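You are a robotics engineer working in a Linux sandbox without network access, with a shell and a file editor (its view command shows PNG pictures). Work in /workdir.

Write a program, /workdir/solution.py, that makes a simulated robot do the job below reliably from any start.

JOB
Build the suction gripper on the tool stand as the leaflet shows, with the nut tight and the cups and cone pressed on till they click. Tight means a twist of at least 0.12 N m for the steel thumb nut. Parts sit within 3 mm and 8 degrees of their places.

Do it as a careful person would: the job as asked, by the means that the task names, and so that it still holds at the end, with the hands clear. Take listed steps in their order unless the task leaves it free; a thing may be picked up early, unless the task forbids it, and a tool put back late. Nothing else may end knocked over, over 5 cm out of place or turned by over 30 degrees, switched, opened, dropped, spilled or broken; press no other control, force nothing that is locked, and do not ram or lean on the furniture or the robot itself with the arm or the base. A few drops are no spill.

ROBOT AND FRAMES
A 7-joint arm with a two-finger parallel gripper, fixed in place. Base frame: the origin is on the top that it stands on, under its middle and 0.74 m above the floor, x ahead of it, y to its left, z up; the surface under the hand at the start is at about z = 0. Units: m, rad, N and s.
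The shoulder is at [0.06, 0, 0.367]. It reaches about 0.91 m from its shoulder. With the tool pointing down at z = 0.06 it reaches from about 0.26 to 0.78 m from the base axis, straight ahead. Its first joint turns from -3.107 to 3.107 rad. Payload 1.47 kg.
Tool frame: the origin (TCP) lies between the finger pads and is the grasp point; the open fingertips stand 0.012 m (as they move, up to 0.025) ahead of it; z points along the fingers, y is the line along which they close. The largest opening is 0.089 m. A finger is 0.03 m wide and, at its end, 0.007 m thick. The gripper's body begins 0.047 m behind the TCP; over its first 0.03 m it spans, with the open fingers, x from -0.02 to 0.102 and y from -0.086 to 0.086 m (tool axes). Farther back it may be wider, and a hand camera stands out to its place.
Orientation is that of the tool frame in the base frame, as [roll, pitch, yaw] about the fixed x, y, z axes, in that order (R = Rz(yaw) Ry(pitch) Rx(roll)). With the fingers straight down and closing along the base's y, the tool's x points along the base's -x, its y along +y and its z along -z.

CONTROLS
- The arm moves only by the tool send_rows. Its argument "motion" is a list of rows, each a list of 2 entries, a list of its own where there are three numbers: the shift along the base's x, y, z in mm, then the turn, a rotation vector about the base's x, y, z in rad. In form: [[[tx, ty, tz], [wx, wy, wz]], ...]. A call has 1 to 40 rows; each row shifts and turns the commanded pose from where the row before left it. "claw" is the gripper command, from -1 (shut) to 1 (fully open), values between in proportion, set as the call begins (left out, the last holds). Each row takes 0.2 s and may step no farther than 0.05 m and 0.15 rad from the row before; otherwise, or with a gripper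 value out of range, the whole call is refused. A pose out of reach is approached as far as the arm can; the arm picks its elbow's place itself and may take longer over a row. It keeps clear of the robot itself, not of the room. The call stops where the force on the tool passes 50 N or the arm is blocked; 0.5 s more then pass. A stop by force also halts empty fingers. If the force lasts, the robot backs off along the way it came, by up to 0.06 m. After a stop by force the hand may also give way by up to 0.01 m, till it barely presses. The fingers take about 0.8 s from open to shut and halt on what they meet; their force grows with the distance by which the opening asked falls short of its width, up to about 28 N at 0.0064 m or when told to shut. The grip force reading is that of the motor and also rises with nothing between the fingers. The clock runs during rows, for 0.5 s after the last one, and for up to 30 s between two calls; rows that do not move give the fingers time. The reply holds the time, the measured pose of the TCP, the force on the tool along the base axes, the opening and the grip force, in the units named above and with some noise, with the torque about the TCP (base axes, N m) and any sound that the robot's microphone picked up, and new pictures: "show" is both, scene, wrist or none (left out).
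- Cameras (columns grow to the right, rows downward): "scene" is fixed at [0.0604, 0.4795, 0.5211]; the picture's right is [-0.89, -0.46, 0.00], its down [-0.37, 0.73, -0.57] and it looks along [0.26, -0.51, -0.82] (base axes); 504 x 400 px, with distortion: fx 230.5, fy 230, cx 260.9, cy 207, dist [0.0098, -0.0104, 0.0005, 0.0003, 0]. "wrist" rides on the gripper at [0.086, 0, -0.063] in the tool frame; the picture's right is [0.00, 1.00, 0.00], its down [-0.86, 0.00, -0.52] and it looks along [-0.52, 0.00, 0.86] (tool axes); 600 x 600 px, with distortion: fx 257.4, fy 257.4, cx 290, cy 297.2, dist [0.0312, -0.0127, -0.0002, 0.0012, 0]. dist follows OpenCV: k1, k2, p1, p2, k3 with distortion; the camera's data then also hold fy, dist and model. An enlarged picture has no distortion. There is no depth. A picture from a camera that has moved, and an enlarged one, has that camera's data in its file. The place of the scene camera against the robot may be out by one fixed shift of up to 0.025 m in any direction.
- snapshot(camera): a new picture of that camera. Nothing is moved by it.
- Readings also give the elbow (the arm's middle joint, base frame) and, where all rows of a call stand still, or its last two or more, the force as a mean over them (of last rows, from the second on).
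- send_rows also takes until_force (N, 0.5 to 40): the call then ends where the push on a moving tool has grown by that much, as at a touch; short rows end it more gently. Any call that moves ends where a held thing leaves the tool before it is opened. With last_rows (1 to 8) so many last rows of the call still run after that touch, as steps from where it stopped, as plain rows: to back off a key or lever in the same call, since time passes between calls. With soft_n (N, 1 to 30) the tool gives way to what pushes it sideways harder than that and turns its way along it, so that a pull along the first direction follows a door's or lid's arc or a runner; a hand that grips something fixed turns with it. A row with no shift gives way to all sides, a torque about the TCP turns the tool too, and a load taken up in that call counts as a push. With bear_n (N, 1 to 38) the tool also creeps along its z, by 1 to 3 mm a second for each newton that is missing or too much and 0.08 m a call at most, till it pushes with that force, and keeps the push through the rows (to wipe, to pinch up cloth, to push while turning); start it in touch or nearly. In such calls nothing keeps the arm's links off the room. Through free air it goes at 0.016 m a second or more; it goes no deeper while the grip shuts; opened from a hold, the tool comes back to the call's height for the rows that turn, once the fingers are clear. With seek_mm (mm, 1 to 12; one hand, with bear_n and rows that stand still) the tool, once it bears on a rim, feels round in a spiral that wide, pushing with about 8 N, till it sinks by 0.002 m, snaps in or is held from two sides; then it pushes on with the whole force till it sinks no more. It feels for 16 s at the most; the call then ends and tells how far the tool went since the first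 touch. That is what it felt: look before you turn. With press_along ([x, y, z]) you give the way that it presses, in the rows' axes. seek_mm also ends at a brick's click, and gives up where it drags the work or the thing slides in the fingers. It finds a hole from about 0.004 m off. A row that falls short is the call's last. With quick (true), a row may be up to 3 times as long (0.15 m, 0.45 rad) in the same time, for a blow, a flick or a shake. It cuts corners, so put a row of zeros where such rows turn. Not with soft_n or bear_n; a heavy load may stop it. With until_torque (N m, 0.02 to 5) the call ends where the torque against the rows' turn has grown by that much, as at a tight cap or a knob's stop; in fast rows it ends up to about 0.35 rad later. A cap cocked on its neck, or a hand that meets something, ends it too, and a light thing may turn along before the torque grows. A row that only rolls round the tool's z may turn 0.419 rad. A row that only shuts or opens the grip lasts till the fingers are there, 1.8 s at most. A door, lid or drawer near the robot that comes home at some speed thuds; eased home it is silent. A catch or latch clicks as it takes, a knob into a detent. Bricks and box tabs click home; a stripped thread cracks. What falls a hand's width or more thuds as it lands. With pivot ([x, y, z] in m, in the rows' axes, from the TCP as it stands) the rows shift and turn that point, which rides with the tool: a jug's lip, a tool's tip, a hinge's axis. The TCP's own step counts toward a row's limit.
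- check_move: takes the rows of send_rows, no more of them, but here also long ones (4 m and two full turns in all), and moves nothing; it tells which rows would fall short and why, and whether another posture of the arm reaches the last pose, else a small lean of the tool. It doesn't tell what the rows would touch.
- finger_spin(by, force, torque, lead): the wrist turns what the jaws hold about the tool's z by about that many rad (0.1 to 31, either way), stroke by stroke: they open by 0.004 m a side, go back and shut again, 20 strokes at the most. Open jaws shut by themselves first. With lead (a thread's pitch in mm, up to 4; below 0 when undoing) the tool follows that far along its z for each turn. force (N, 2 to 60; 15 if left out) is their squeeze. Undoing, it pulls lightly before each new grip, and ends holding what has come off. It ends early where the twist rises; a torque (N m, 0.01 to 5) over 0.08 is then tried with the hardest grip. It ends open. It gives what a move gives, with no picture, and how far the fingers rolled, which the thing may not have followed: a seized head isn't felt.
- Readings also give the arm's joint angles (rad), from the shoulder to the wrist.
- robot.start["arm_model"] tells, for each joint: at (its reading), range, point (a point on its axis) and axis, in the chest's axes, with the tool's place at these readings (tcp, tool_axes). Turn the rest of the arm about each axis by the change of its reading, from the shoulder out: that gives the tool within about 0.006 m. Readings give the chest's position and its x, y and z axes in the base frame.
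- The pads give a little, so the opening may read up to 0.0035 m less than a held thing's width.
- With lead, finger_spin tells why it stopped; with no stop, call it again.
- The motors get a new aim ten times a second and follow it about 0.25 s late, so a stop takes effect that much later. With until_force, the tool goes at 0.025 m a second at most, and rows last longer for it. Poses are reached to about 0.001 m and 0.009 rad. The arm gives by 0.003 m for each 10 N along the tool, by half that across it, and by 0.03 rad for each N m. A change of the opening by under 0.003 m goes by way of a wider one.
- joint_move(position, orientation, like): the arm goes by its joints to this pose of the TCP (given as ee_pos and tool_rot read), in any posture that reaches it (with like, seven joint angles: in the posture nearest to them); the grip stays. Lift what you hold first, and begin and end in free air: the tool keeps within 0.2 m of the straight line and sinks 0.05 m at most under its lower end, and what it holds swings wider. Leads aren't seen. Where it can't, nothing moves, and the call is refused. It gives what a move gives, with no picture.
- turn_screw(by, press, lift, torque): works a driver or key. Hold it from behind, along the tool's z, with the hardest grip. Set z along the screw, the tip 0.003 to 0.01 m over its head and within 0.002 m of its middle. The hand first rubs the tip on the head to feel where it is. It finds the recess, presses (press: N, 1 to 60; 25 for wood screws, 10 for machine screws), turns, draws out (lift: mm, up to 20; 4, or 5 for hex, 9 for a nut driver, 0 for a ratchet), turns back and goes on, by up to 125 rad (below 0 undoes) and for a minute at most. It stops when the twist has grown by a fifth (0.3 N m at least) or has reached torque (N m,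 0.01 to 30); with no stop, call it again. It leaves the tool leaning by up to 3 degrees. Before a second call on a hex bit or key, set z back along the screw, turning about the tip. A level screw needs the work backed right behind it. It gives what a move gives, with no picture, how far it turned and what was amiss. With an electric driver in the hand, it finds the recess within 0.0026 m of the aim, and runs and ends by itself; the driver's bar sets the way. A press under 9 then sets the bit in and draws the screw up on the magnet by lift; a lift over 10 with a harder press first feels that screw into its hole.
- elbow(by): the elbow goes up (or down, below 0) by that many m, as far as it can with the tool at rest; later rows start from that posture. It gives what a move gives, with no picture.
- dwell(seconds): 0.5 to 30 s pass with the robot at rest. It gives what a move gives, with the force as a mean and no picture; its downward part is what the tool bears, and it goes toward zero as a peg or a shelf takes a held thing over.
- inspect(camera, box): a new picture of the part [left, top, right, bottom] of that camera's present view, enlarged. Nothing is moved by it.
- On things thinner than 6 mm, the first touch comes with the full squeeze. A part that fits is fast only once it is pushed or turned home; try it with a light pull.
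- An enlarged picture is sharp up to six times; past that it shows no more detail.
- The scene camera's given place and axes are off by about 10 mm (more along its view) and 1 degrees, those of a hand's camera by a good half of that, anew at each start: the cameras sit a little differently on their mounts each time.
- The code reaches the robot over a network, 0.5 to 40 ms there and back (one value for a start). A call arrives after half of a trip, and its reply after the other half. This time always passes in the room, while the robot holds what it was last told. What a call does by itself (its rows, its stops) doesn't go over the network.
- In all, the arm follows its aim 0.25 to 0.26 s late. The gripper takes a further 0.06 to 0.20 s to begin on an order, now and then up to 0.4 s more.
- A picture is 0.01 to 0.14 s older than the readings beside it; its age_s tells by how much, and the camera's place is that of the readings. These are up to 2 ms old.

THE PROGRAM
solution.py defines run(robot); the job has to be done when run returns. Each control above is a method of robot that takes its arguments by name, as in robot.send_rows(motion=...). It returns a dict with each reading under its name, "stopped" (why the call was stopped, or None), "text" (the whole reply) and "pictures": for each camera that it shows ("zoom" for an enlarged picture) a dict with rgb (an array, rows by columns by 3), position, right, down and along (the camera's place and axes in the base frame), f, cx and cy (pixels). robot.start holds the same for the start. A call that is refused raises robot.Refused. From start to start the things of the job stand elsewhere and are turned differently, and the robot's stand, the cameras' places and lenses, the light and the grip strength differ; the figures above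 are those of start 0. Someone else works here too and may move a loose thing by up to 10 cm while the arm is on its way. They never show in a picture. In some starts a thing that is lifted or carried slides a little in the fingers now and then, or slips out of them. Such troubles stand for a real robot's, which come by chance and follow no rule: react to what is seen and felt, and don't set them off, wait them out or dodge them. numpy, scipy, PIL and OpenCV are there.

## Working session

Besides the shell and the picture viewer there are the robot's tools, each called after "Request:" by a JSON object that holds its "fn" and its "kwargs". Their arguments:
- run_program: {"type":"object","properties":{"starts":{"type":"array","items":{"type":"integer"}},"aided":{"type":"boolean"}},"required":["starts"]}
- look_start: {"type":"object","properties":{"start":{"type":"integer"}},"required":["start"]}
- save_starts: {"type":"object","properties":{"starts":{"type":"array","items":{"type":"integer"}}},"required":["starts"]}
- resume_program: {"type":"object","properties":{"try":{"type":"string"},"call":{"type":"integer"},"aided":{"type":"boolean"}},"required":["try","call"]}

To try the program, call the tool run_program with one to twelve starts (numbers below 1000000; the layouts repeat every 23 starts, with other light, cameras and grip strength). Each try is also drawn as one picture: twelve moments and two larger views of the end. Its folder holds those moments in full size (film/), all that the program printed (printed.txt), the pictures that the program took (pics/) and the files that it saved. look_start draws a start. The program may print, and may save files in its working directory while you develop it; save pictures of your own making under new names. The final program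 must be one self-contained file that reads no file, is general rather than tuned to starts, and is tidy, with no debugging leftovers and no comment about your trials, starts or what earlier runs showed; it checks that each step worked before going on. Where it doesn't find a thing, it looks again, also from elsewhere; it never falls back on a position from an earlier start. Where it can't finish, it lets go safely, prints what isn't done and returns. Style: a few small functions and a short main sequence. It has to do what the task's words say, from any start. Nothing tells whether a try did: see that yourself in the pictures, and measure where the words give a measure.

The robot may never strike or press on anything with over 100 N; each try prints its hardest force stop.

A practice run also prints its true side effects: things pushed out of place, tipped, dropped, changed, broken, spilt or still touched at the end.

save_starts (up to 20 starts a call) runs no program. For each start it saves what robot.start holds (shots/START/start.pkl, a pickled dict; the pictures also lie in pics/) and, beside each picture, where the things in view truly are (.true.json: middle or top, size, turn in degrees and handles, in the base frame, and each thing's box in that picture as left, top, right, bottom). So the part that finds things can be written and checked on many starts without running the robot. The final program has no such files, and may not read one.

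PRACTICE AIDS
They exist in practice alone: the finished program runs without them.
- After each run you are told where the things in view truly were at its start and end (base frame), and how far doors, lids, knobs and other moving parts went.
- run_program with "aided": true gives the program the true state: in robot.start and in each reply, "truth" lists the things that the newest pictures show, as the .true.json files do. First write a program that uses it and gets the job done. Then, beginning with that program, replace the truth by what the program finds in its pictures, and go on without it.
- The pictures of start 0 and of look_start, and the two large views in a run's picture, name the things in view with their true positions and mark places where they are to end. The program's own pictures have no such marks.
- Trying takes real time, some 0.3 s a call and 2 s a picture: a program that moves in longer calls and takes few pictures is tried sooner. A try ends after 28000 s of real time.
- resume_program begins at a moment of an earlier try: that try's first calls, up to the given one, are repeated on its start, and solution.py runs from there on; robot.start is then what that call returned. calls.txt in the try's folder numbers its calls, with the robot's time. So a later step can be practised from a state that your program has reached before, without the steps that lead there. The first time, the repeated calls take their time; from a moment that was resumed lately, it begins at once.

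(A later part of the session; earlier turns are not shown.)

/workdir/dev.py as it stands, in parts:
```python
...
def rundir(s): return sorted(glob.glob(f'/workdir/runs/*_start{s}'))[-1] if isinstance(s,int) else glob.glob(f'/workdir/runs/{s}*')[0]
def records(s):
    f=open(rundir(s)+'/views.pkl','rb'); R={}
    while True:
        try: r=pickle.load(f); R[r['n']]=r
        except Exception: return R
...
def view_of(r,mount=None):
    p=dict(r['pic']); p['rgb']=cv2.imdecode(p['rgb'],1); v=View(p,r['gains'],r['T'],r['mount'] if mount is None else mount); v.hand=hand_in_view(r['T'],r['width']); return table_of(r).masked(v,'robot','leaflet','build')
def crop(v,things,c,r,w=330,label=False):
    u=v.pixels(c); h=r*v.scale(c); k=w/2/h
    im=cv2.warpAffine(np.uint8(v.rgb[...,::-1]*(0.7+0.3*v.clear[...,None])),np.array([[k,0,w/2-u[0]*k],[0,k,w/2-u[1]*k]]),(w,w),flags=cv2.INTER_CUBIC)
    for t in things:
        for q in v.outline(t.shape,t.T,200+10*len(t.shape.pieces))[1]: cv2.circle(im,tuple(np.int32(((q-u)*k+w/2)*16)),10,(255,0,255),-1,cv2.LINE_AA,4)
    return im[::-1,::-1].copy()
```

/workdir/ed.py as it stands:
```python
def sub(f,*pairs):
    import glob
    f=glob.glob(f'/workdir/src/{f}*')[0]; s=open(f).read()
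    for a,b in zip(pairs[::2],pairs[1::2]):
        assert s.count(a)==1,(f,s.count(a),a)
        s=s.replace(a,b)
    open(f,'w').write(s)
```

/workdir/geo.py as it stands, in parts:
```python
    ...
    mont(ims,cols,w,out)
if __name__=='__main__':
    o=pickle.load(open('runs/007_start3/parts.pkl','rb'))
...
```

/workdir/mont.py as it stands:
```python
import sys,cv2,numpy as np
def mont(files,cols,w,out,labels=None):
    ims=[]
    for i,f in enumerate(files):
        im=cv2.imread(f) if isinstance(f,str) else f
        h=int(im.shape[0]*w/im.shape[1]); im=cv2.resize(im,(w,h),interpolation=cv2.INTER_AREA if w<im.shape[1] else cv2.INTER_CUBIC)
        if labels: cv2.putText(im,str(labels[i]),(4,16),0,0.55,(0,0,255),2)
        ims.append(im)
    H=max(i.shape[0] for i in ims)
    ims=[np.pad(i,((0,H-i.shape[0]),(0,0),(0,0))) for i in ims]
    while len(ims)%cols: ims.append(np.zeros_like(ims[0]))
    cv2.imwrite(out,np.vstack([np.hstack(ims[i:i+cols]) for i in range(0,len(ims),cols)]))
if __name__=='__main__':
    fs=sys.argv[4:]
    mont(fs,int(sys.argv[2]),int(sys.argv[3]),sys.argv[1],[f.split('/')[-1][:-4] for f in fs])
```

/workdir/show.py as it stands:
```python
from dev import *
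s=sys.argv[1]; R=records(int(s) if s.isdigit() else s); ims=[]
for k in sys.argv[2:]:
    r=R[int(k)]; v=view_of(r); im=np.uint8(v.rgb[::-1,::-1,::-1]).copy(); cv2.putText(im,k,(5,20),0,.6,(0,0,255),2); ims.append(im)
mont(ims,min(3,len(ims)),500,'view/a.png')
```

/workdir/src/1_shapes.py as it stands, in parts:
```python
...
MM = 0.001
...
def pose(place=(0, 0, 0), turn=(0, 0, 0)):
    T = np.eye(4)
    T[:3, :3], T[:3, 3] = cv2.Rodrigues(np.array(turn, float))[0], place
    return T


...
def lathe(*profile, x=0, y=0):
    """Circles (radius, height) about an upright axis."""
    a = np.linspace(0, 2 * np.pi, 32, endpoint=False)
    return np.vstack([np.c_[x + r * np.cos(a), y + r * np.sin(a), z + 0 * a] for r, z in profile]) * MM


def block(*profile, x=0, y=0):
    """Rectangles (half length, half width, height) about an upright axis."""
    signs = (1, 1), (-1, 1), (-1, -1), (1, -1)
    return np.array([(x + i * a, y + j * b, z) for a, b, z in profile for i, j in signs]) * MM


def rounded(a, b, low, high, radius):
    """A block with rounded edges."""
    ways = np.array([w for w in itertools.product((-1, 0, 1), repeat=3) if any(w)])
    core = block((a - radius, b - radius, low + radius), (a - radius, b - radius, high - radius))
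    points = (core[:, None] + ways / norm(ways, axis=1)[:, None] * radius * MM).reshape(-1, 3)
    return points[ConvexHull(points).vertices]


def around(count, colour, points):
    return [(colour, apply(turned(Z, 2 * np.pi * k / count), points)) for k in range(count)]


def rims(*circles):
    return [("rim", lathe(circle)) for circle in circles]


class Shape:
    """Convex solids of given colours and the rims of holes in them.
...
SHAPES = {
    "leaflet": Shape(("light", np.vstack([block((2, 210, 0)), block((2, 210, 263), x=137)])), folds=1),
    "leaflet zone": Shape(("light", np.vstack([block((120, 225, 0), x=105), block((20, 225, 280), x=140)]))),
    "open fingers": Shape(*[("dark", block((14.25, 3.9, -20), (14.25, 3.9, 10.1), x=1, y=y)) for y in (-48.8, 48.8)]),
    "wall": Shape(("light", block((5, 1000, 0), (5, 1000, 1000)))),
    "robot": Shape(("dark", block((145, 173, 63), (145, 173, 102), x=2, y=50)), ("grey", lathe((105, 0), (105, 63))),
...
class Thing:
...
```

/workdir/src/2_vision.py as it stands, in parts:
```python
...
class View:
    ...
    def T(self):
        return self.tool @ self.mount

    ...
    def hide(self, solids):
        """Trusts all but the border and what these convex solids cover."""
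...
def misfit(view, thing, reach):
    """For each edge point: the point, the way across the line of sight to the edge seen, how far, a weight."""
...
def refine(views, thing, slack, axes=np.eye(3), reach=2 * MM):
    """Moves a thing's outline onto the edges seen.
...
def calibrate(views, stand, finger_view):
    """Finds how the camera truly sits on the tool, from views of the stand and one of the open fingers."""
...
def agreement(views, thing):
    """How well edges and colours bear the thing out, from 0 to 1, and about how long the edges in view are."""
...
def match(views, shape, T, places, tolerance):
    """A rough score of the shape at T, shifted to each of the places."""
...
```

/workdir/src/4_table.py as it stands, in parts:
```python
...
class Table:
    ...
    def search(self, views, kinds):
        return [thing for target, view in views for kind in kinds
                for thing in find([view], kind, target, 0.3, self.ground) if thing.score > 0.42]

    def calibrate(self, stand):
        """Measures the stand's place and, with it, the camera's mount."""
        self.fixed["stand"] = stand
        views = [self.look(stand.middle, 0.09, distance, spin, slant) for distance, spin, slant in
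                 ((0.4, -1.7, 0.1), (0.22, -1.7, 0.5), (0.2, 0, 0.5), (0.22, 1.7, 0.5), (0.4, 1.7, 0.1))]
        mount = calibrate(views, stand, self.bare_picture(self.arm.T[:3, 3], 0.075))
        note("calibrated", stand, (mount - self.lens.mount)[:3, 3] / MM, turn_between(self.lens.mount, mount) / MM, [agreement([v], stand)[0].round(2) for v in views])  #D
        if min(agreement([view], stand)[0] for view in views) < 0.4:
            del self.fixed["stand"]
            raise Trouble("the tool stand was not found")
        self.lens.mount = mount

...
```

View /workdir/view/a.png

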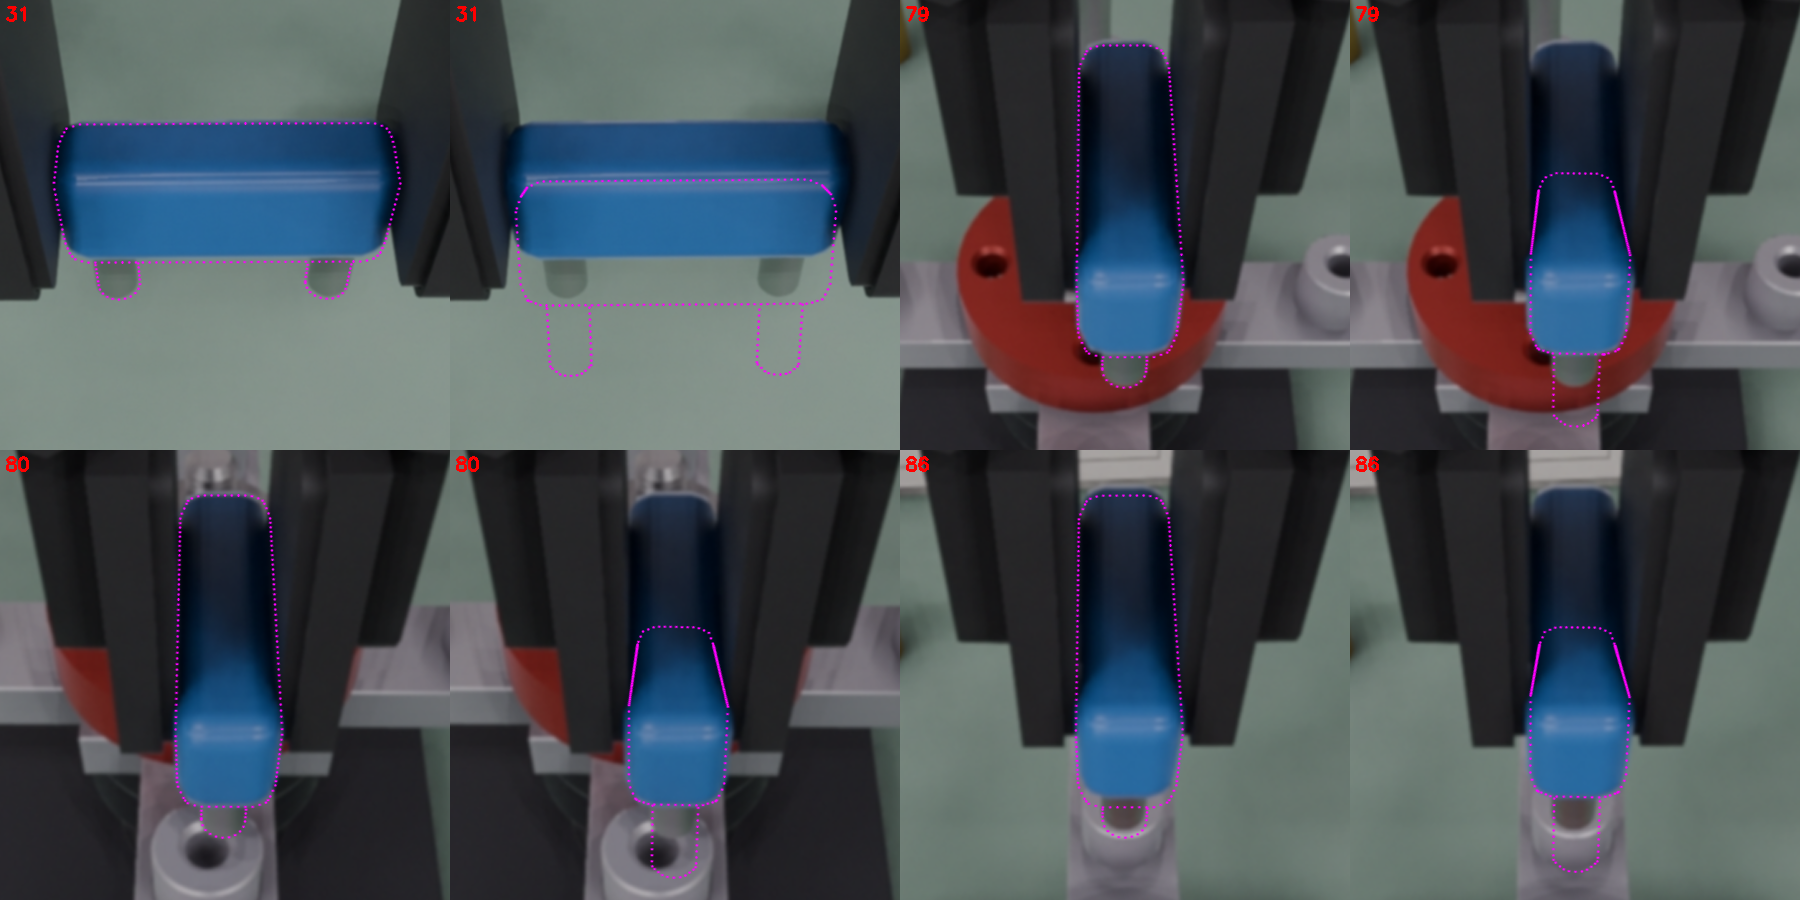

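```bash
cd /workdir && cat > ins.py <<'E'
import sys,re,glob
for s in sys.argv[1:]:
  for d in sorted(glob.glob(f'runs/{s}')):
    print('==',d); line=''
    for l in open(d+'/log.txt'):
        if l.startswith('STEP'): print(line); line=re.search(r"'(\w+)'",l)[1][:6]+':'
        elif 'tare' in l: line+=' |'; first=True
        elif l.startswith('SETBACK'): line+=' '+l.strip()
        elif 'SLID' in l: line+=' SLID'
        elif 'snap' in l: line+=' SNAP'
        elif m:=re.match(r'      (press )?([\d.]+) (\[.*?\] )?\[(.*?)\]$',l):
            f=[float(x) for x in m[4].split()]; lat=(f[0]**2+f[1]**2)**.5
            if lat>.8 or abs(f[2])>.8: line+=f' {m[2]}({lat:.1f},{f[2]:.1f})'
    print(line)
E
python3 ins.py 017_start3 017_start1; grep -h -E "sight" runs/017_start1/log.txt | cut -c1-200
```

```text
== runs/017_start3

adapte: | 34.4(0.3,1.8) 34.3(1.1,5.7) 34.3(1.9,9.8)
cross: | 75.3(1.7,0.4) 74.4(1.4,0.6) 73.5(0.9,0.6) 69.8(0.9,0.2) 64.9(0.8,-0.0) 57.0(0.1,3.5) 57.0(2.1,10.3)
manifo: | 77.1(0.6,0.9) 75.6(2.2,0.8) 74.2(1.4,-0.0) 70.2(1.9,0.5) 67.3(2.8,1.9) 67.2(1.2,5.2) 67.2(0.7,8.4)
nut: SETBACK the fingers missed the nut
nut: | 97.6(1.7,-0.1) 88.3(1.6,0.1) 87.2(1.0,-0.1) 86.6(1.8,0.4) 86.6(2.2,2.5) 86.5(1.2,9.3)
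bridge: | 75.5(1.0,0.2) 67.3(0.4,2.1) 67.3(3.0,7.1)
bridge: | 76.3(1.6,1.7) 74.1(1.4,0.6) 72.1(3.5,1.4) 68.3(3.5,1.2) 67.5(1.7,1.8) 67.5(0.8,2.6) 67.4(2.6,7.1)
bridge: | 77.8(1.9,2.9) 76.1(1.4,2.3) 75.9(4.0,4.2) 74.1(1.3,0.2) 67.4(1.0,3.6) 67.4(2.7,6.6)
bridge: | 76.4(2.3,2.5) 74.0(2.1,0.3) 71.9(2.7,-0.0) 67.4(1.0,2.6) 67.3(0.7,6.4)
sleeve: | 89.5(1.0,-0.0) 86.3(0.9,0.0)
sleeve: | 104.7(0.9,3.0) 104.6(1.1,2.8) 104.4(1.0,0.2) 104.2(2.9,3.5) 102.9(1.2,-0.1) 101.9(1.1,0.7) 90.4(1.1,0.3) 87.4(1.1,-0.0) 84.5(1.8,0.1) 75.1(0.8,-0.1)
sleeve: | 103.9(1.6,2.8) 103.8(1.5,2.6) 103.6(1.4,2.9) 103.5(1.6,2.4) 103.5(1.0,-0.0) 91.8(1.1,0.2) 86.0(0.8,0.1)
sleeve: | 104.1(0.8,1.7)
cup: | 103.3(1.3,2.0) 103.4(1.8,2.4) | 93.7(0.4,1.6) 92.9(0.5,2.2) SNAP 92.1(1.0,3.5)
cup: | 104.4(0.7,2.0) 104.2(1.0,1.0) 104.0(1.3,3.0) 103.7(1.7,2.8) 103.0(1.0,2.4) 98.8(1.1,0.7) | 93.4(0.6,2.7) SNAP 92.3(2.7,5.6)
cup: | 105.3(0.4,1.1) 104.9(0.7,2.9) 104.1(0.8,1.5) 103.4(1.1,2.9) | 94.0(0.4,1.2) 93.3(0.5,2.4) 92.9(0.7,3.0) SNAP 92.2(2.0,4.3)
cup: | 103.8(0.8,0.8) 103.1(1.1,2.9) 102.0(0.7,2.7) 99.7(0.9,0.3) | 94.1(0.4,1.9) SNAP 93.0(0.5,3.0)
cone: | 103.4(0.9,1.5) 101.0(3.3,4.3) 100.5(2.2,0.2) 96.3(1.6,0.2) 95.5(0.8,0.2) 95.2(0.9,2.3) 95.1(0.8,2.6) SNAP 94.2(2.2,5.2)
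== runs/017_start1

adapte: | 41.7(1.4,0.3) 34.6(2.3,0.7) 34.4(0.8,0.9) 34.3(1.8,5.4) 34.2(2.3,9.3)
cross: | 76.7(1.8,4.1) 73.7(1.1,1.5) 72.3(0.9,0.5) 68.8(1.6,-0.1) 65.4(1.2,0.4) 57.2(1.8,1.0) 57.1(1.6,5.6) 57.1(2.6,9.5)
manifo: | 66.9(0.2,1.9) 66.8(0.9,6.2)
nut: | 103.3(1.2,1.3) 103.2(1.6,3.2) 86.5(1.6,0.8) 86.5(3.2,4.4)
bridge: | 73.6(1.6,-0.3) 70.6(1.6,1.1) 67.5(0.4,1.0) 67.5(1.5,2.6) 67.4(1.0,5.8)
bridge: | 76.7(0.9,0.9) 76.1(1.2,1.9) 67.5(0.8,1.7) 67.5(0.0,1.7) 67.4(2.0,6.6)
bridge: | 73.9(1.2,0.2) 67.6(0.9,2.5) 67.6(2.4,5.9)
bridge: | 76.6(0.4,1.0) 73.9(0.0,0.9) 67.9(0.6,2.6) 67.9(0.7,3.9) 67.9(0.8,5.8)
sleeve: | 88.0(1.6,-0.3) 85.9(1.7,0.7) 85.1(1.1,0.2)
sleeve: | 103.5(1.5,2.3) 92.2(0.9,0.1) 89.2(1.1,0.3) 85.9(0.8,0.1)
sleeve: | 103.4(1.5,1.8) 102.6(1.4,2.8) 95.3(0.9,0.4) 91.5(0.9,-0.4) 79.8(0.9,0.2)
sleeve: |
cup: | 104.0(0.7,2.0) 103.8(0.9,1.5) 101.4(1.0,-0.2) 97.7(1.3,0.5) | 93.7(0.3,1.6) 93.2(1.3,2.4) SNAP 92.4(1.6,3.7)
cup: | 104.4(1.1,2.4) 102.1(1.4,-0.0) 97.7(0.9,0.4) | 93.9(0.6,1.8) 93.3(0.6,2.3) SNAP 92.4(2.6,5.0)
cup: | 103.2(1.7,3.2) 102.3(0.6,1.7) 102.0(0.8,-0.4) | 93.9(0.2,2.0) 93.3(0.5,2.2) SNAP 92.6(1.6,4.3)
cup: | 104.0(0.6,2.1) 104.0(0.0,1.8) 103.9(0.7,1.1) | 94.2(0.4,1.6) 93.8(0.4,2.6) SNAP 92.7(0.5,3.3)
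cone: | 103.6(1.1,0.6) 101.9(0.4,1.3) 95.3(0.7,1.6) SNAP 94.5(1.5,0.7)
  sight adapter ['[0.3 0.3 -1.1 | 0.1 0.4 -1.7] 0.60', '[0.3 0.3 -1.1 | 0.1 0.4 -1.7] 0.60'] [-0.1 0.2 0.5] tilt 0
  sight cross ['[0.3 0.5 0.8 | -0.1 0.3 0.2] 0.78', '[0.3 0.5 0.8 | -0.1 0.3 0.2] 0.78'] [-0.1 0.2 0.0] tilt 0
  sight manifold ['[-0.3 -0.1 1.1 | 0.4 0.4 0.4] 0.88', '[-0.3 -0.1 1.1 | 0.4 0.4 0.4] 0.88'] [-0.5 0.0 0.5] tilt 0
  sight nut ['[0.1 -0.0 0.7 | 1.8 -0.6 -0.0] 0.65', '[0.1 -0.1 0.8 | 1.3 -0.3 -0.2] 0.65'] [-0.5 -0.6 -0.0] tilt 0
  sight bridge ['[-0.1 0.3 0.3 | 1.2 0.1 0.5] 0.76', '[-0.1 0.3 0.3 | 1.2 0.1 0.5] 0.76'] [-0.7 0.4 0.7] tilt 0
  sight bridge ['[0.1 0.7 -0.9 | 1.3 -0.5 0.2] 0.74', '[0.1 0.7 -0.8 | 1.2 -0.5 0.2] 0.74'] [-0.5 -0.4 0.7] tilt 0
  sight bridge ['[0.1 -0.1 1.0 | 0.2 1.3 0.0] 0.70', '[0.1 -0.1 1.0 | 0.2 1.3 0.0] 0.70'] [-0.3 -0.2 0.7] tilt 0
  sight bridge ['[-0.3 -0.2 0.7 | -0.1 2.4 -0.3] 0.82', '[-0.3 -0.2 0.7 | -0.1 2.4 -0.3] 0.82'] [0.0 -0.2 0.7] tilt 0
  sight sleeve ['[0.6 0.0 0.8 | 0.1 0.2 -0.6] 0.70', '[0.6 0.0 0.8 | 0.1 0.2 -0.6] 0.70'] [0.2 0.5 0.3] tilt 0
  sight sleeve ['[-0.9 0.4 -1.3 | 1.0 0.3 0.7] 0.60', '[-0.8 0.1 -0.6 | 1.2 0.3 -0.0] 0.61'] [-0.9 -1.1 0.3] tilt 0
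  sight sleeve ['[-0.0 0.6 1.5 | 1.0 1.5 0.8] 0.66', '[-0.0 0.6 1.6 | 1.0 1.5 0.1] 0.66'] [-1.1 -0.1 0.3] tilt 0
  sight sleeve ['[-0.3 -0.2 0.4 | -0.1 0.7 -4.5] 0.65', '[-0.3 -0.2 0.4 | -0.1 0.7 -4.5] 0.65'] [0.3 -0.2 0.3] tilt 180
  sight cup ['[0.5 -0.2 0.2 | -0.0 -0.3 0.4] 0.75', '[0.5 -0.2 0.3 | -0.1 -0.3 0.4] 0.76'] [-0.2 0.4 -0.6] tilt 0
  sight cup ['[-0.2 -0.7 0.8 | 0.5 0.1 -0.2] 0.78', '[-0.1 -1.1 1.6 | 0.5 -0.1 -0.1] 0.79'] False
  sight cup ['[0.8 0.1 1.6 | -0.2 -0.3 0.2] 0.78', '[0.8 0.1 1.6 | -0.2 -0.3 0.2] 0.78'] [-0.8 -0.1 -0.6] tilt 0
  sight cup ['[-0.2 -0.4 -0.7 | 0.0 0.0 1.1] 0.71', '[-0.2 -0.4 -0.7 | 0.0 0.0 1.1] 0.71'] [-0.2 -0.4 -0.6] tilt 0
  sight cone ['[-0.1 0.0 0.8 | 0.8 -0.5 -0.5] 0.85', '[-0.1 0.0 0.9 | 0.9 -0.5 -2.5] 0.86'] [-0.6 -0.5 0.0] tilt 0
```

```bash
cd /workdir && grep -B1 "grip sleeve" runs/017_start1/log.txt | cut -c1-200; python3 show.py 1 $(grep -B1 "grip sleeve" runs/017_start1/log.txt | grep -o "pic [0-9]*" | cut -d' ' -f2) $(grep -B1 -m1 "held sleeve" runs/017_start1/log.txt | grep -o "pic [0-9]*" | cut -d' ' -f2)
```

```text
   [pic 21 t=121 real=186 q=[-0.8, 0.2, 0.1, 2.6, -0.1, 0.3, 0.1]]
  grip sleeve(366.4 -229.2 13.0 y1.6 l0.0 s0.87) sleeve(366.3 -229.4 13.0 y1.7 l0.0 s0.92) [-0.6423  0.3827  0.0374  0.      0.     -0.0272] [0. 0. 1.] [ 0.     -0.      0.0244] ([0.366, -0.23, 0.013]
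--
   [pic 33 t=232 real=299 q=[-1.2, 0.0, 0.3, 2.9, 0.3, 0.5, 0.3]]
  grip sleeve(219.7 -180.4 8.2 y-173.8 l89.8 s0.86) sleeve(219.6 -181.1 8.2 y-173.7 l89.8 s0.89) [-0.8334  0.2366  0.0312  0.1554 -0.2107 -0.6284] [0. 0. 1.] [ 0.011  -0.      0.0208] ([0.22, -0.18, 0
--
   [pic 93 t=911 real=1089 q=[-0.8, 0.2, -0.5, 2.7, 0.3, 0.3, -0.2]]
  grip sleeve(117.8 -340.2 12.8 y11.3 l0.0 s0.78) sleeve(117.5 -340.4 12.8 y10.9 l0.0 s0.90) [-1.4024  0.3451  0.0372  0.     -0.      0.0285] [0. 0. 1.] [0.     0.     0.0244] ([0.117, -0.34, 0.013],
--
   [pic 100 t=982 real=1205 q=[-0.9, 0.5, -0.0, 2.2, 0.0, 0.5, -0.0]]
  grip sleeve(340.7 -400.5 13.2 y-5.0 l0.0 s0.88) sleeve(340.5 -400.6 13.2 y-5.0 l0.0 s0.92) [-0.9595  0.4891  0.0377  0.      0.     -0.0001] [0. 0. 1.] [0.     0.     0.0244] ([0.34, -0.401, 0.013],
--
   [pic 107 t=1049 real=1321 q=[-0.6, 0.1, 0.1, 2.8, -0.1, 0.3, 0.8]]
  grip sleeve(358.1 -135.7 12.7 y12.8 l0.0 s0.74) sleeve(357.9 -135.9 12.7 y12.8 l0.0 s0.91) [-0.4273  0.3276  0.0371  0.      0.     -0.7453] [0. 0. 1.] [-0.      0.      0.0244] ([0.358, -0.136, 0.0
--
   [pic 114 t=1118 real=1437 q=[-0.9, 0.8, -0.3, 1.6, 0.2, 1.3, -0.1]]
  grip sleeve(277.4 -420.8 8.1 y27.2 l90.3 s0.83) sleeve(277.6 -421.5 8.1 y27.2 l90.3 s0.91) [-1.0941  0.4853  0.0317  0.0021 -0.5236 -0.0021] [0. 0. 1.] [ 0.0017 -0.      0.0263] ([0.277, -0.421, 0.0
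--
   [pic 118 t=1154 real=1477 q=[-0.6, 0.6, -0.3, 1.9, 0.3, 0.6, -0.2]]
  grip sleeve(380.6 -440.5 12.9 y-3.0 l0.0 s0.92) sleeve(380.6 -440.3 12.9 y-3.0 l0.0 s0.92) [-0.9417  0.5448  0.0373  0.     -0.      0.0166] [0. 0. 1.] [-0.     -0.      0.0244] ([0.381, -0.44, 0.01
```

View /workdir/view/a.png

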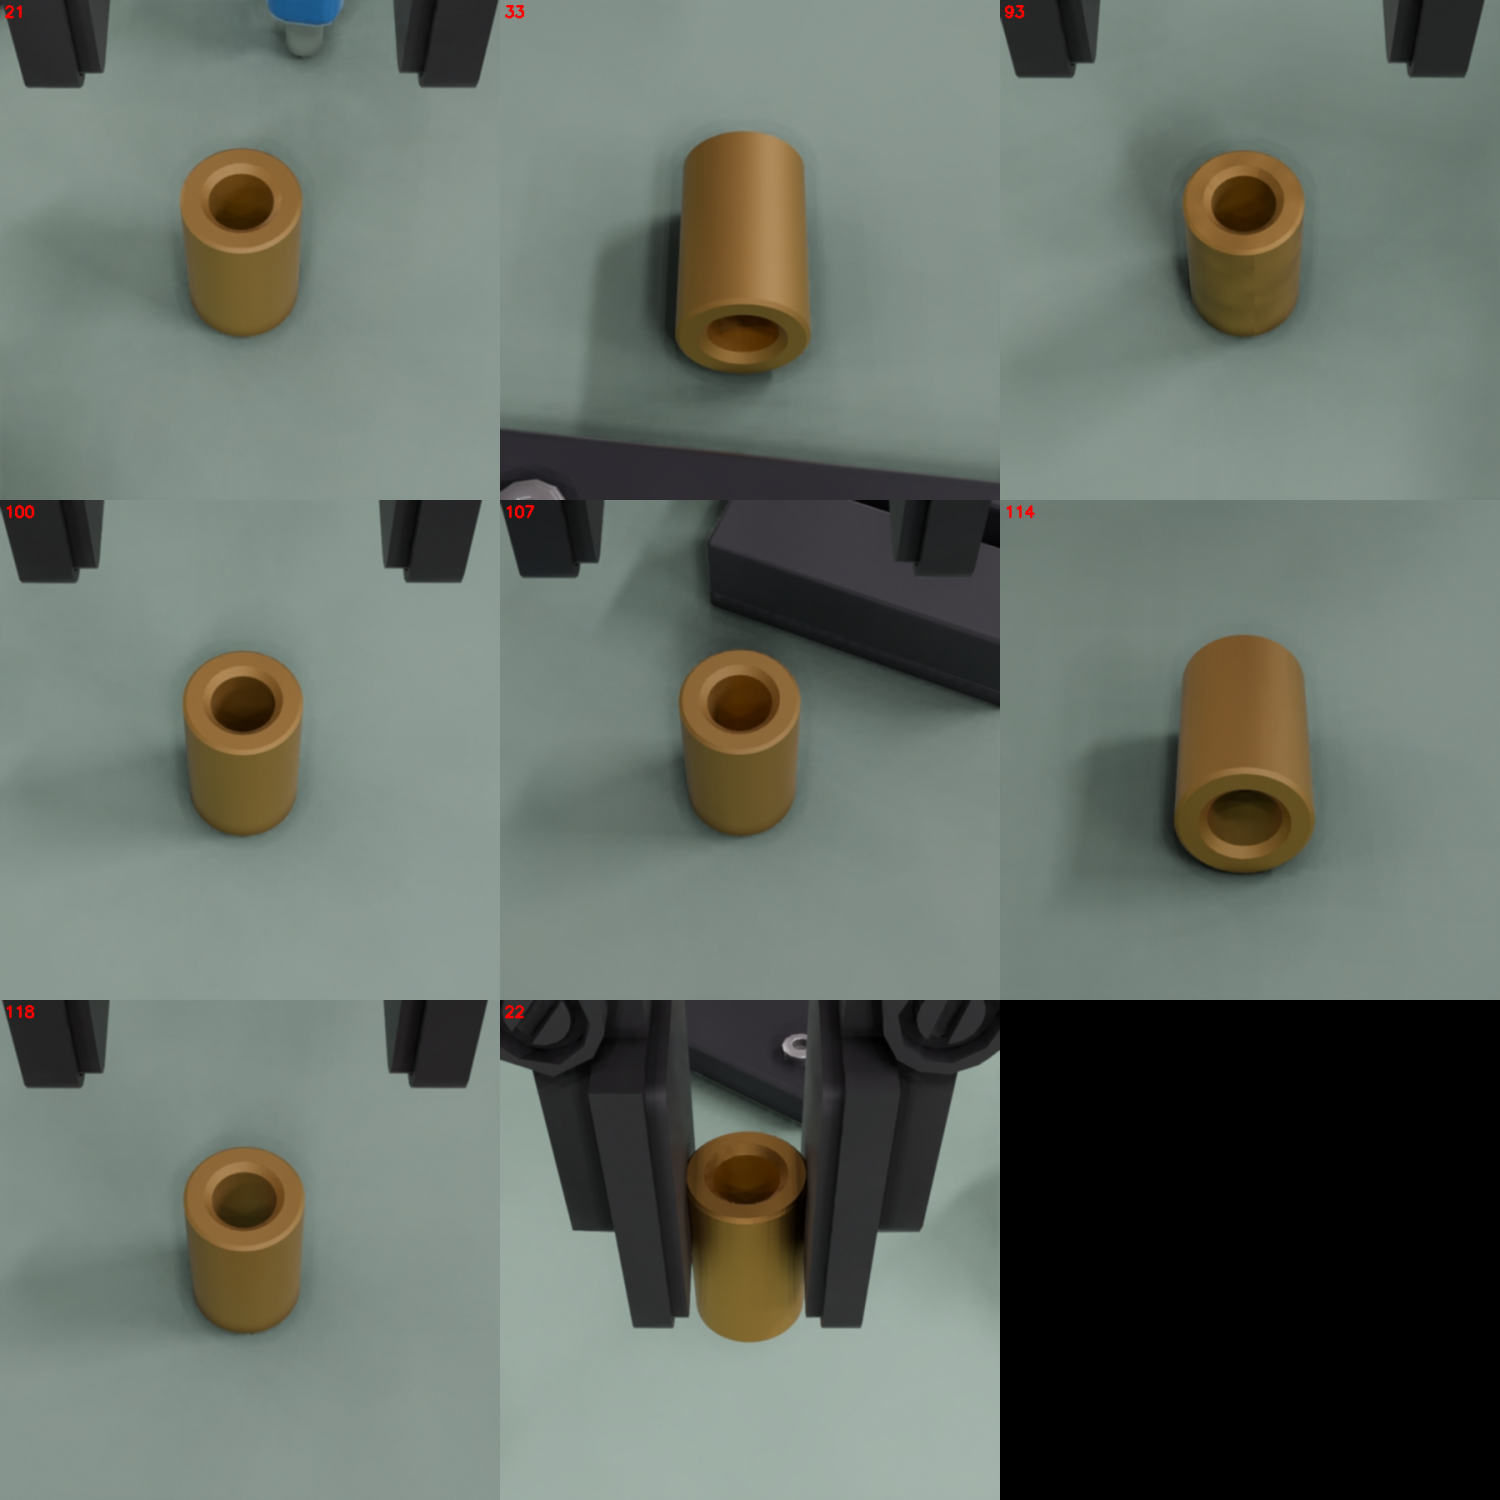

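```bash
cd /workdir && cat > cal.py <<'E'
from dev import *
import re
def load(run):
    L=open(rundir(run)+'/log.txt').read(); R=records(run)
    n=int(re.findall(r'\[pic (\d+)',L[:L.index('calibrated')])[-1])
    grips=[(int(a),b) for a,b in re.findall(r'\[pic (\d+).*\n  grip (\w+)',L)]
    builds=[int(a) for a in re.findall(r'\[pic (\d+).*\n  build',L)]
    return R,n,grips,builds
def recal(R,n):
    stand=Thing('stand',R[n+1]['fixed']['stand']); mount=R[n+1]['mount']
    fv=view_of(R[n],mount); fv.hide([]); vs=[view_of(R[k],mount) for k in range(n-5,n)]
    m=calibrate(vs,stand,fv); f=refine([fv],Thing('open fingers',fv.tool),(2,2,2,0,0,1))
    return m,stand,((inv(fv.tool)@f.T)[:3,3]/MM).round(2),np.mean([agreement([v],stand)[0] for v in vs]).round(3)
if __name__=='__main__':
  SHAPES['sleeve']=Shape(("brass", lathe((7.3,0),(8,.7),(8,25.3),(7.3,26))), *rims((4.1, 25), (4.1, 1)), rests=(0, 90))
  for x,tip in ((1,10.1),(0,11.5)):
    SHAPES["open fingers"]=Shape(*[("dark", block((14.25*k, 3.9*k, -20), (14.25*k, 3.9*k, tip), x=x, y=y*k)) for y in (-48.8, 48.8) for k in [1+(1-x)*.014]])
    for s in (3,1,5,17):
        R,n,grips,builds=load(s); m,stand,f,sc=recal(R,n); out={}
        for k,kind in grips:
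            r=R[k]; v=view_of(r,m); p=min([Thing(*p) for p in r['parts'] if p[0]==kind],key=lambda p:norm(p.middle-r['T'][:3,3]))
            if p.lean>.05: continue
            p.T[2,3]=round(p.T[2,3],2)
            q=refine([v],refine([v],p,(3,3,0,0,0,3)),(9,9,9,0,0,3),reach=MM); out.setdefault(kind,[]).append((q.T-p.T)[2,3]/MM)
        zb=[]
        for k in builds[2::3]:
            vs=[view_of(R[j],m) for j in (k-1,k)]
            for v in vs: v.hide(v.hand)
            b=refine(vs,Thing('build',R[k]['fixed']['build']),(3,3,3,0,0,2)); zb.append(b.T[2,3]/MM)
        print(x,s,stand,sc,f,{k:round(np.mean(v),1) for k,v in sorted(out.items())},'build z %.2f'%np.mean(zb))
E
python3 cal.py
```

```text
1 3 stand(358.9 -12.3 22.5 y45.1 l0.0 s0.00) 0.856 [-0.17 -0.02 -0.24] {'adapter': 0.7, 'bridge': -0.5, 'cone': 1.2, 'cross': 1.7, 'cup': 2.2, 'manifold': 2.2, 'nut': 0.7, 'sleeve': 1.9} build z 0.78
1 1 stand(245.2 -262.5 22.5 y-0.3 l0.0 s0.00) 0.849 [-0.07 -0.04  0.28] {'adapter': 0.4, 'bridge': -1.0, 'cone': 1.7, 'cross': 1.5, 'cup': 1.8, 'manifold': 1.7, 'nut': 0.5, 'sleeve': 1.6} build z 0.54
1 5 stand(358.8 -12.6 22.5 y45.4 l0.0 s0.00) 0.828 [ 0.13  0.03 -0.46] {'adapter': 0.6, 'bridge': -0.4, 'cross': 2.0, 'cup': 2.5, 'manifold': 2.2, 'nut': 1.3, 'sleeve': 1.7} build z 0.90
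1 17 stand(244.9 -312.6 22.5 y0.4 l0.0 s0.00) 0.806 [-0.07  0.03 -0.07] {'adapter': 0.6, 'bridge': -0.7, 'cross': 1.8, 'cup': 2.6, 'manifold': 2.1, 'nut': 0.9} build z 0.83
0 3 stand(358.9 -12.2 22.5 y44.8 l0.0 s0.00) 0.849 [-0.04  0.   -0.67] {'adapter': 1.0, 'bridge': -0.3, 'cone': 1.4, 'cross': 2.0, 'cup': 2.5, 'manifold': 2.5, 'nut': 1.0, 'sleeve': 2.1} build z 0.68
0 1 stand(245.2 -262.5 22.5 y-0.3 l0.0 s0.00) 0.848 [-0.09 -0.   -0.15] {'adapter': 0.5, 'bridge': -0.9, 'cone': 1.8, 'cross': 1.6, 'cup': 1.9, 'manifold': 1.8, 'nut': 0.6, 'sleeve': 1.6} build z 0.51
0 5 stand(358.8 -12.6 22.5 y45.3 l0.0 s0.00) 0.829 [ 0.07  0.02 -0.83] {'adapter': 0.6, 'bridge': -0.3, 'cross': 2.0, 'cup': 2.6, 'manifold': 2.2, 'nut': 1.3, 'sleeve': 1.7} build z 0.91
0 17 stand(244.9 -312.6 22.5 y0.5 l0.0 s0.00) 0.805 [-0.16  0.02 -0.56] {'adapter': 0.6, 'bridge': -0.7, 'cross': 1.8, 'cup': 2.6, 'manifold': 2.1, 'nut': 0.9} build z 0.84
```

```bash
cd /workdir && cat > t1.py <<'E'
from cal import *
ims=[]
for s in (3,1,5,17):
    R,n,grips,builds=load(s); m=R[n+1]['mount']; stand=Thing('stand',R[n+1]['fixed']['stand'])
    for k in range(n-5,n):
        v=view_of(R[k],m); t=refine([v],stand,(30,30,30,0,0,3),reach=MM); print(((t.middle-stand.middle)[2]/MM).round(2),end=' ')
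    print()
    if s in (3,1):
        v=view_of(R[n-3],m); ims.append(crop(v,[stand],stand.middle,.075,950))
mont(ims,2,950,'view/a.png')
E
python3 t1.py
```

```text
0.16 0.63 -0.18 0.42 -0.05 
0.11 0.57 -0.79 -1.2 -0.11 
-0.74 0.77 -0.14 -0.54 0.27 
-0.59 0.29 0.59 -0.66 -0.28 
```

View /workdir/view/a.png

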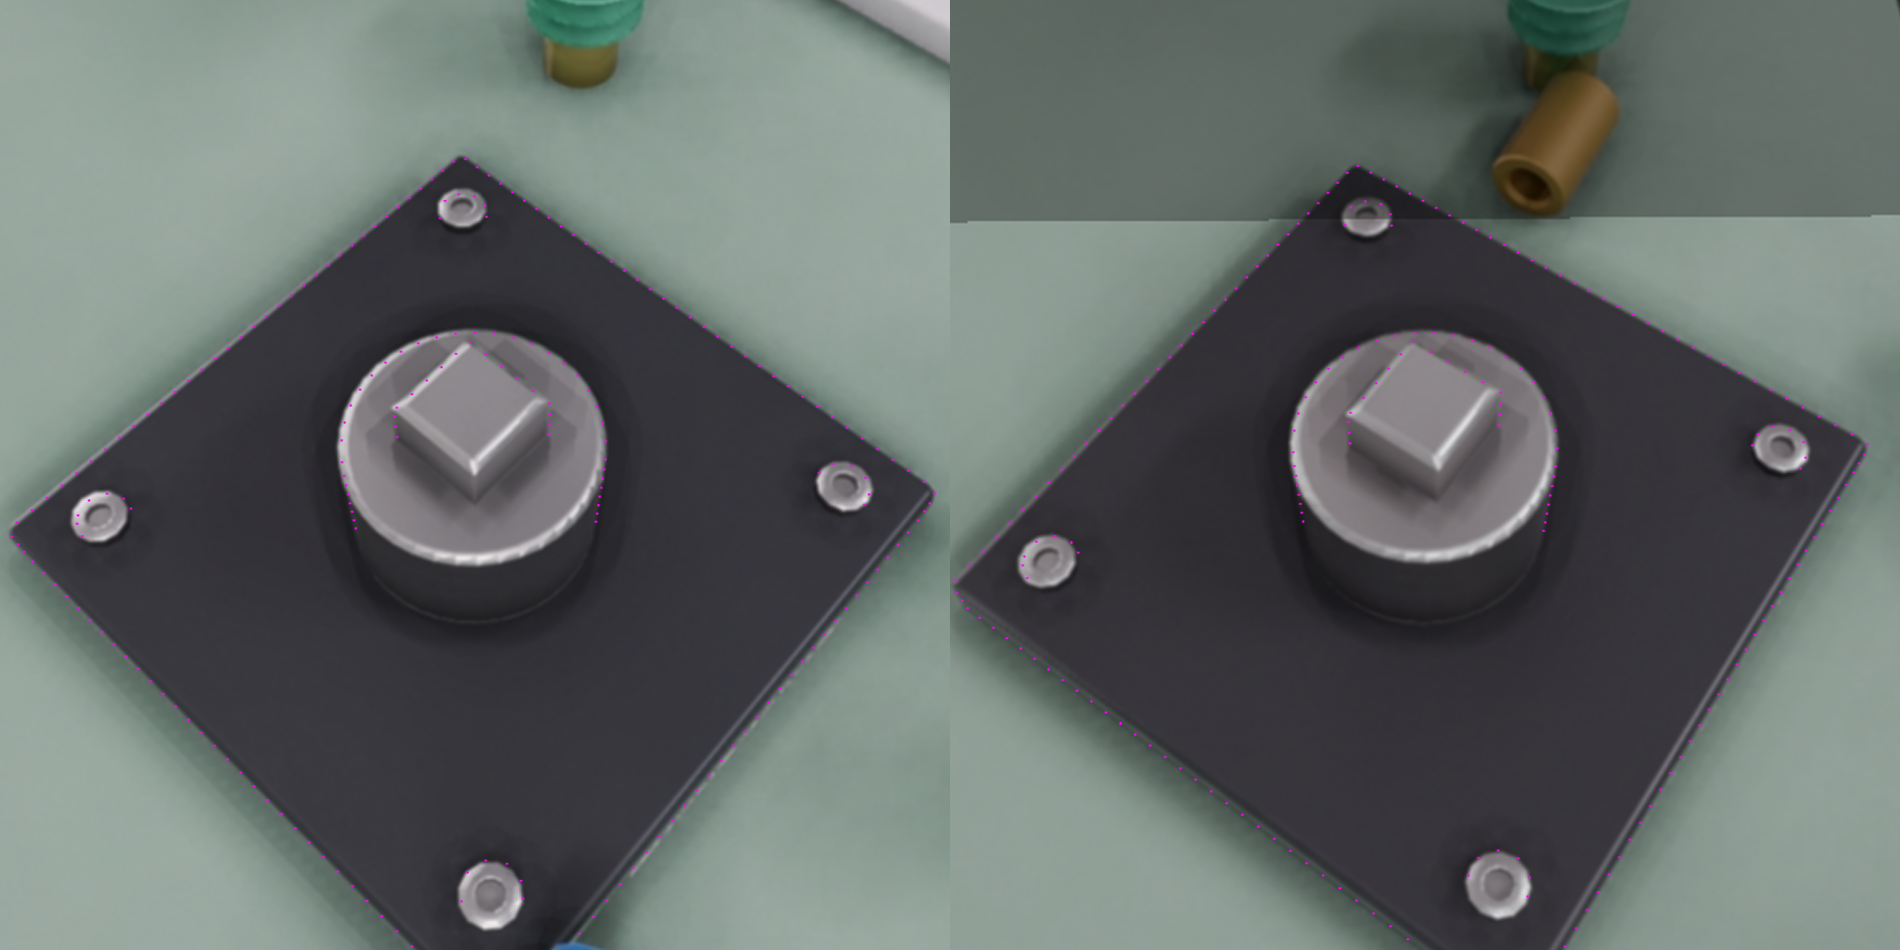

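```bash
cd /workdir && cat > t1.py <<'E'
from cal import *
SHAPES['sleeve']=Shape(("brass", lathe((7.3,0),(8,.7),(8,25.3),(7.3,26))), *rims((4.1, 25), (4.1, 1)), rests=(0, 90))
D={s:load(s) for s in (3,1,5,17)}
for h,x,tip in ((55,1,10.1),(54.8,.5,10.9),(54.65,0,11.5)):
    SHAPES["stand"]=Shape(("dark", rounded(h, h, 0, 10, 1.2)),*SHAPES['stand'].pieces[1:],folds=4)
    SHAPES["open fingers"]=Shape(*[("dark", block((14.25, 3.9, -20), (14.25, 3.9, tip), x=x, y=y)) for y in (-48.8, 48.8)])
    out={};hx={};zb=[]
    for s,(R,n,grips,builds) in D.items():
        m,stand,f,sc=recal(R,n); print('  ',s,sc,f,end='')
        for k,kind in grips:
            r=R[k]; v=view_of(r,m); p=min([Thing(*p) for p in r['parts'] if p[0]==kind],key=lambda p:norm(p.middle-r['T'][:3,3]))
            if p.lean>.05: continue
            old=refine([view_of(r)],p,(2,2,0,0,0,2))
            p.T=p.T.copy(); p.T[2,3]=round(p.T[2,3],2); new=refine([v],p,(3,3,0,0,0,3))
            q=refine([v],new,(9,9,9,0,0,3),reach=MM); out.setdefault(kind,[]).append((q.T-p.T)[2,3]/MM)
            r2=R.get(k+1)
            if r2 and r2['held']:
                e=Thing(kind,r2['T']@pose((new.middle-old.middle)@r['T'][:3,:3]*[1,0,1])@r2['held'][1]); v2=view_of(r2,m); v2.hide([]); ax=r2['T'][:3,:3]
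                g=refine([v2],e,(2,1,0,.2,.3,2),ax); hx.setdefault(kind,[]).append(((g.middle-e.middle)@ax)[0]/MM)
        for k in builds[2::3]:
            vs=[view_of(R[j],m) for j in (k-1,k)]
            for v in vs: v.hide(v.hand)
            b=refine(vs,Thing('build',R[k]['fixed']['build']),(3,3,3,0,0,2)); zb.append(b.T[2,3]/MM)
    print('\n',h,{k:round(np.median(v),1) for k,v in sorted(out.items())},'build z %.2f'%np.mean(zb),'\n   held x',{k:(round(np.median(v),1),round(np.std(v),1)) for k,v in sorted(hx.items())})
E
python3 t1.py
```

```text
   3 0.856 [-0.17 -0.02 -0.24]   1 0.849 [-0.07 -0.04  0.28]   5 0.828 [ 0.13  0.03 -0.46]   17 0.806 [-0.07  0.03 -0.07]
 55 {'adapter': 0.6, 'bridge': -0.6, 'cone': 1.2, 'cross': 1.7, 'cup': 2.4, 'manifold': 2.1, 'nut': 0.9, 'sleeve': 1.7} build z 0.75 
   held x {'adapter': (-0.5, 0.3), 'bridge': (-0.4, 0.3), 'cone': (-0.4, 0.2), 'cross': (-0.7, 0.4), 'cup': (-0.6, 0.3), 'manifold': (-0.2, 0.3), 'nut': (-0.6, 0.2), 'sleeve': (-0.3, 0.4)}
   3 0.859 [-0.04  0.01 -0.43]   1 0.854 [-0.14 -0.02  0.08]   5 0.84 [ 0.15  0.02 -0.58]   17 0.816 [-0.08  0.05 -0.25]
 54.8 {'adapter': -0.1, 'bridge': -1.2, 'cone': 0.7, 'cross': 1.1, 'cup': 1.8, 'manifold': 1.4, 'nut': 0.2, 'sleeve': 1.1} build z 0.50 
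   held x {'adapter': (-0.4, 0.3), 'bridge': (-0.3, 0.3), 'cone': (-0.3, 0.2), 'cross': (-0.5, 0.4), 'cup': (-0.4, 0.3), 'manifold': (0.1, 0.3), 'nut': (-0.4, 0.2), 'sleeve': (-0.1, 0.4)}
   3 0.857 [-0.06 -0.02 -0.34]   1 0.853 [-0.07 -0.02 -0.06]   5 0.841 [ 0.19  0.01 -0.62]   17 0.815 [ 0.03  0.07 -0.38]
 54.65 {'adapter': -0.6, 'bridge': -1.7, 'cone': 0.3, 'cross': 0.6, 'cup': 1.2, 'manifold': 0.9, 'nut': -0.3, 'sleeve': 0.7} build z 0.32 
   held x {'adapter': (-0.3, 0.4), 'bridge': (-0.2, 0.3), 'cone': (-0.3, 0.2), 'cross': (-0.4, 0.4), 'cup': (-0.2, 0.2), 'manifold': (0.2, 0.3), 'nut': (-0.2, 0.1), 'sleeve': (-0.0, 0.4)}
```

```bash
cd /workdir && python3 - <<'E'
from ed import sub
sub('1','rounded(55, 55, 0, 10, 1.2)','rounded(54.65, 54.65, 0, 10, 1.2)','(14.25, 3.9, 10.1), x=1, y=y)','(14.25, 3.9, 11.5), y=y)',
'lathe((8, 0), (8, 25.5))), *rims((4.1, 24.5), (4.1, 1))','lathe((7.3, 0), (8, 0.7), (8, 25.3), (7.3, 26))), *rims((4.1, 25), (4.1, 1))')
E
cat > t1.py <<'E'
from cal import *
data={}
for s in (3,1,5,17):
    R,n,grips,builds=load(s); m=recal(R,n)[0]
    for k,kind in grips:
        r=R[k]; v=view_of(r,m); p=min([Thing(*p) for p in r['parts'] if p[0]==kind],key=lambda p:norm(p.middle-r['T'][:3,3]))
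        if len(data.get(kind,[]))>5 and p.lean<.05: continue
        vs=[v]+[view_of(R[j],m) for j in (k-1,k-2)]
        for u in vs: del u.rgb
        if p.lean<.05: p.T=p.T.copy(); p.T[2,3]=round(p.T[2,3],2)
        sl=(3,3,0,0,0,3) if p.lean<.05 else (3,3,3,3,3,3)
        data.setdefault(kind,[]).append((vs[:1],refine(vs[:1],refine(vs,p,sl),(3,3,0,0,0,3))))
    del R
M={'bridge':(lambda p:Shape(("blue", rounded(*p[:5])),*around(2, "steel", lathe((p[5], 0), (3, 1), (3, 11), x=15))),[21,6,11,26.6,2.7,2]),
'cup':(lambda p:Shape(("green", lathe((8, 24.9), (p[0], p[1]), (p[0], p[2]))),("green", lathe((8, 19.9), (p[3], p[4]), (p[3], p[4]+1), (8, 24.9))),("green", lathe((8, 13), (p[5], p[6]), (p[5], p[6]+1), (8, 18.9))),("brass", lathe((p[7], 0),(p[8],.7), (p[8], 13))), *rims((4.1, 1))),[13.7,28.3,29.3,12.5,21.9,12,15.9,7.5,8]),
'sleeve':(lambda p:Shape(("brass", lathe((p[0], 0), (p[1], 0.7), (p[1], p[2]-.7), (p[0], p[2]))), *rims((p[3], p[2]-p[4]), (p[3], p[4]))),[7.3,8,26,4.1,1]),
'cone':(lambda p:Shape(("brass", lathe((p[4],0),(p[0], .7), (p[0], p[1]), (p[2], p[3])))),[8,14.7,1.9,27,7.6])}
def cost(kind,p):
    SHAPES[kind]=M[kind][0](p); c=0
    for vs,t in data[kind]:
        pts,ways,e,w=misfit(vs[0],t,.5*MM); J=ways[:,:2]; x=np.linalg.lstsq(J*w[:,None]**.5,e*w**.5)[0]; c+=(w*(e-J@x)**2).sum()/w.sum()
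    return (c/len(data[kind]))**.5/MM
for kind,(f,p) in M.items():
    p=np.array(p,float); best=cost(kind,p); b0=best
    for d in (.2,.2,.1,.1,.05):
        for i in range(len(p)):
            for sg in (1,-1):
                q=p.copy(); q[i]+=sg*d; c=cost(kind,q)
                if c<best-.0005: best,p=c,q
    cost(kind,p)
    print(kind,p,round(b0,3),round(best,3),[round((refine(vs,t,(9,9,9,0,0,3),reach=MM).middle-t.middle)[2]/MM,1) for vs,t in data[kind]])
E
time python3 t1.py
```

```text
bridge [21.05  6.   10.9  26.5   3.3   2.  ] 0.144 0.078 [0.2, -0.1, 0.1, 0.0, 0.3, -0.8, -0.1]
cup [14.   28.8  29.15 12.55 21.9  12.   15.8   7.85  8.  ] 0.149 0.077 [0.0, 0.2, 0.2, 0.5, 0.1, 0.2, -0.2, -0.3]
sleeve [ 7.2   8.   26.35  4.25  1.2 ] 0.091 0.034 [-0.2, 0.2, 0.0, -0.0, -0.5, 0.0, -0.2]
cone [ 8.  15.1  2.1 26.8  7.8] 0.071 0.034 [0.3, 0.5, -0.1]
real	0m27.373s
user	0m27.049s
sys	0m0.771s
```

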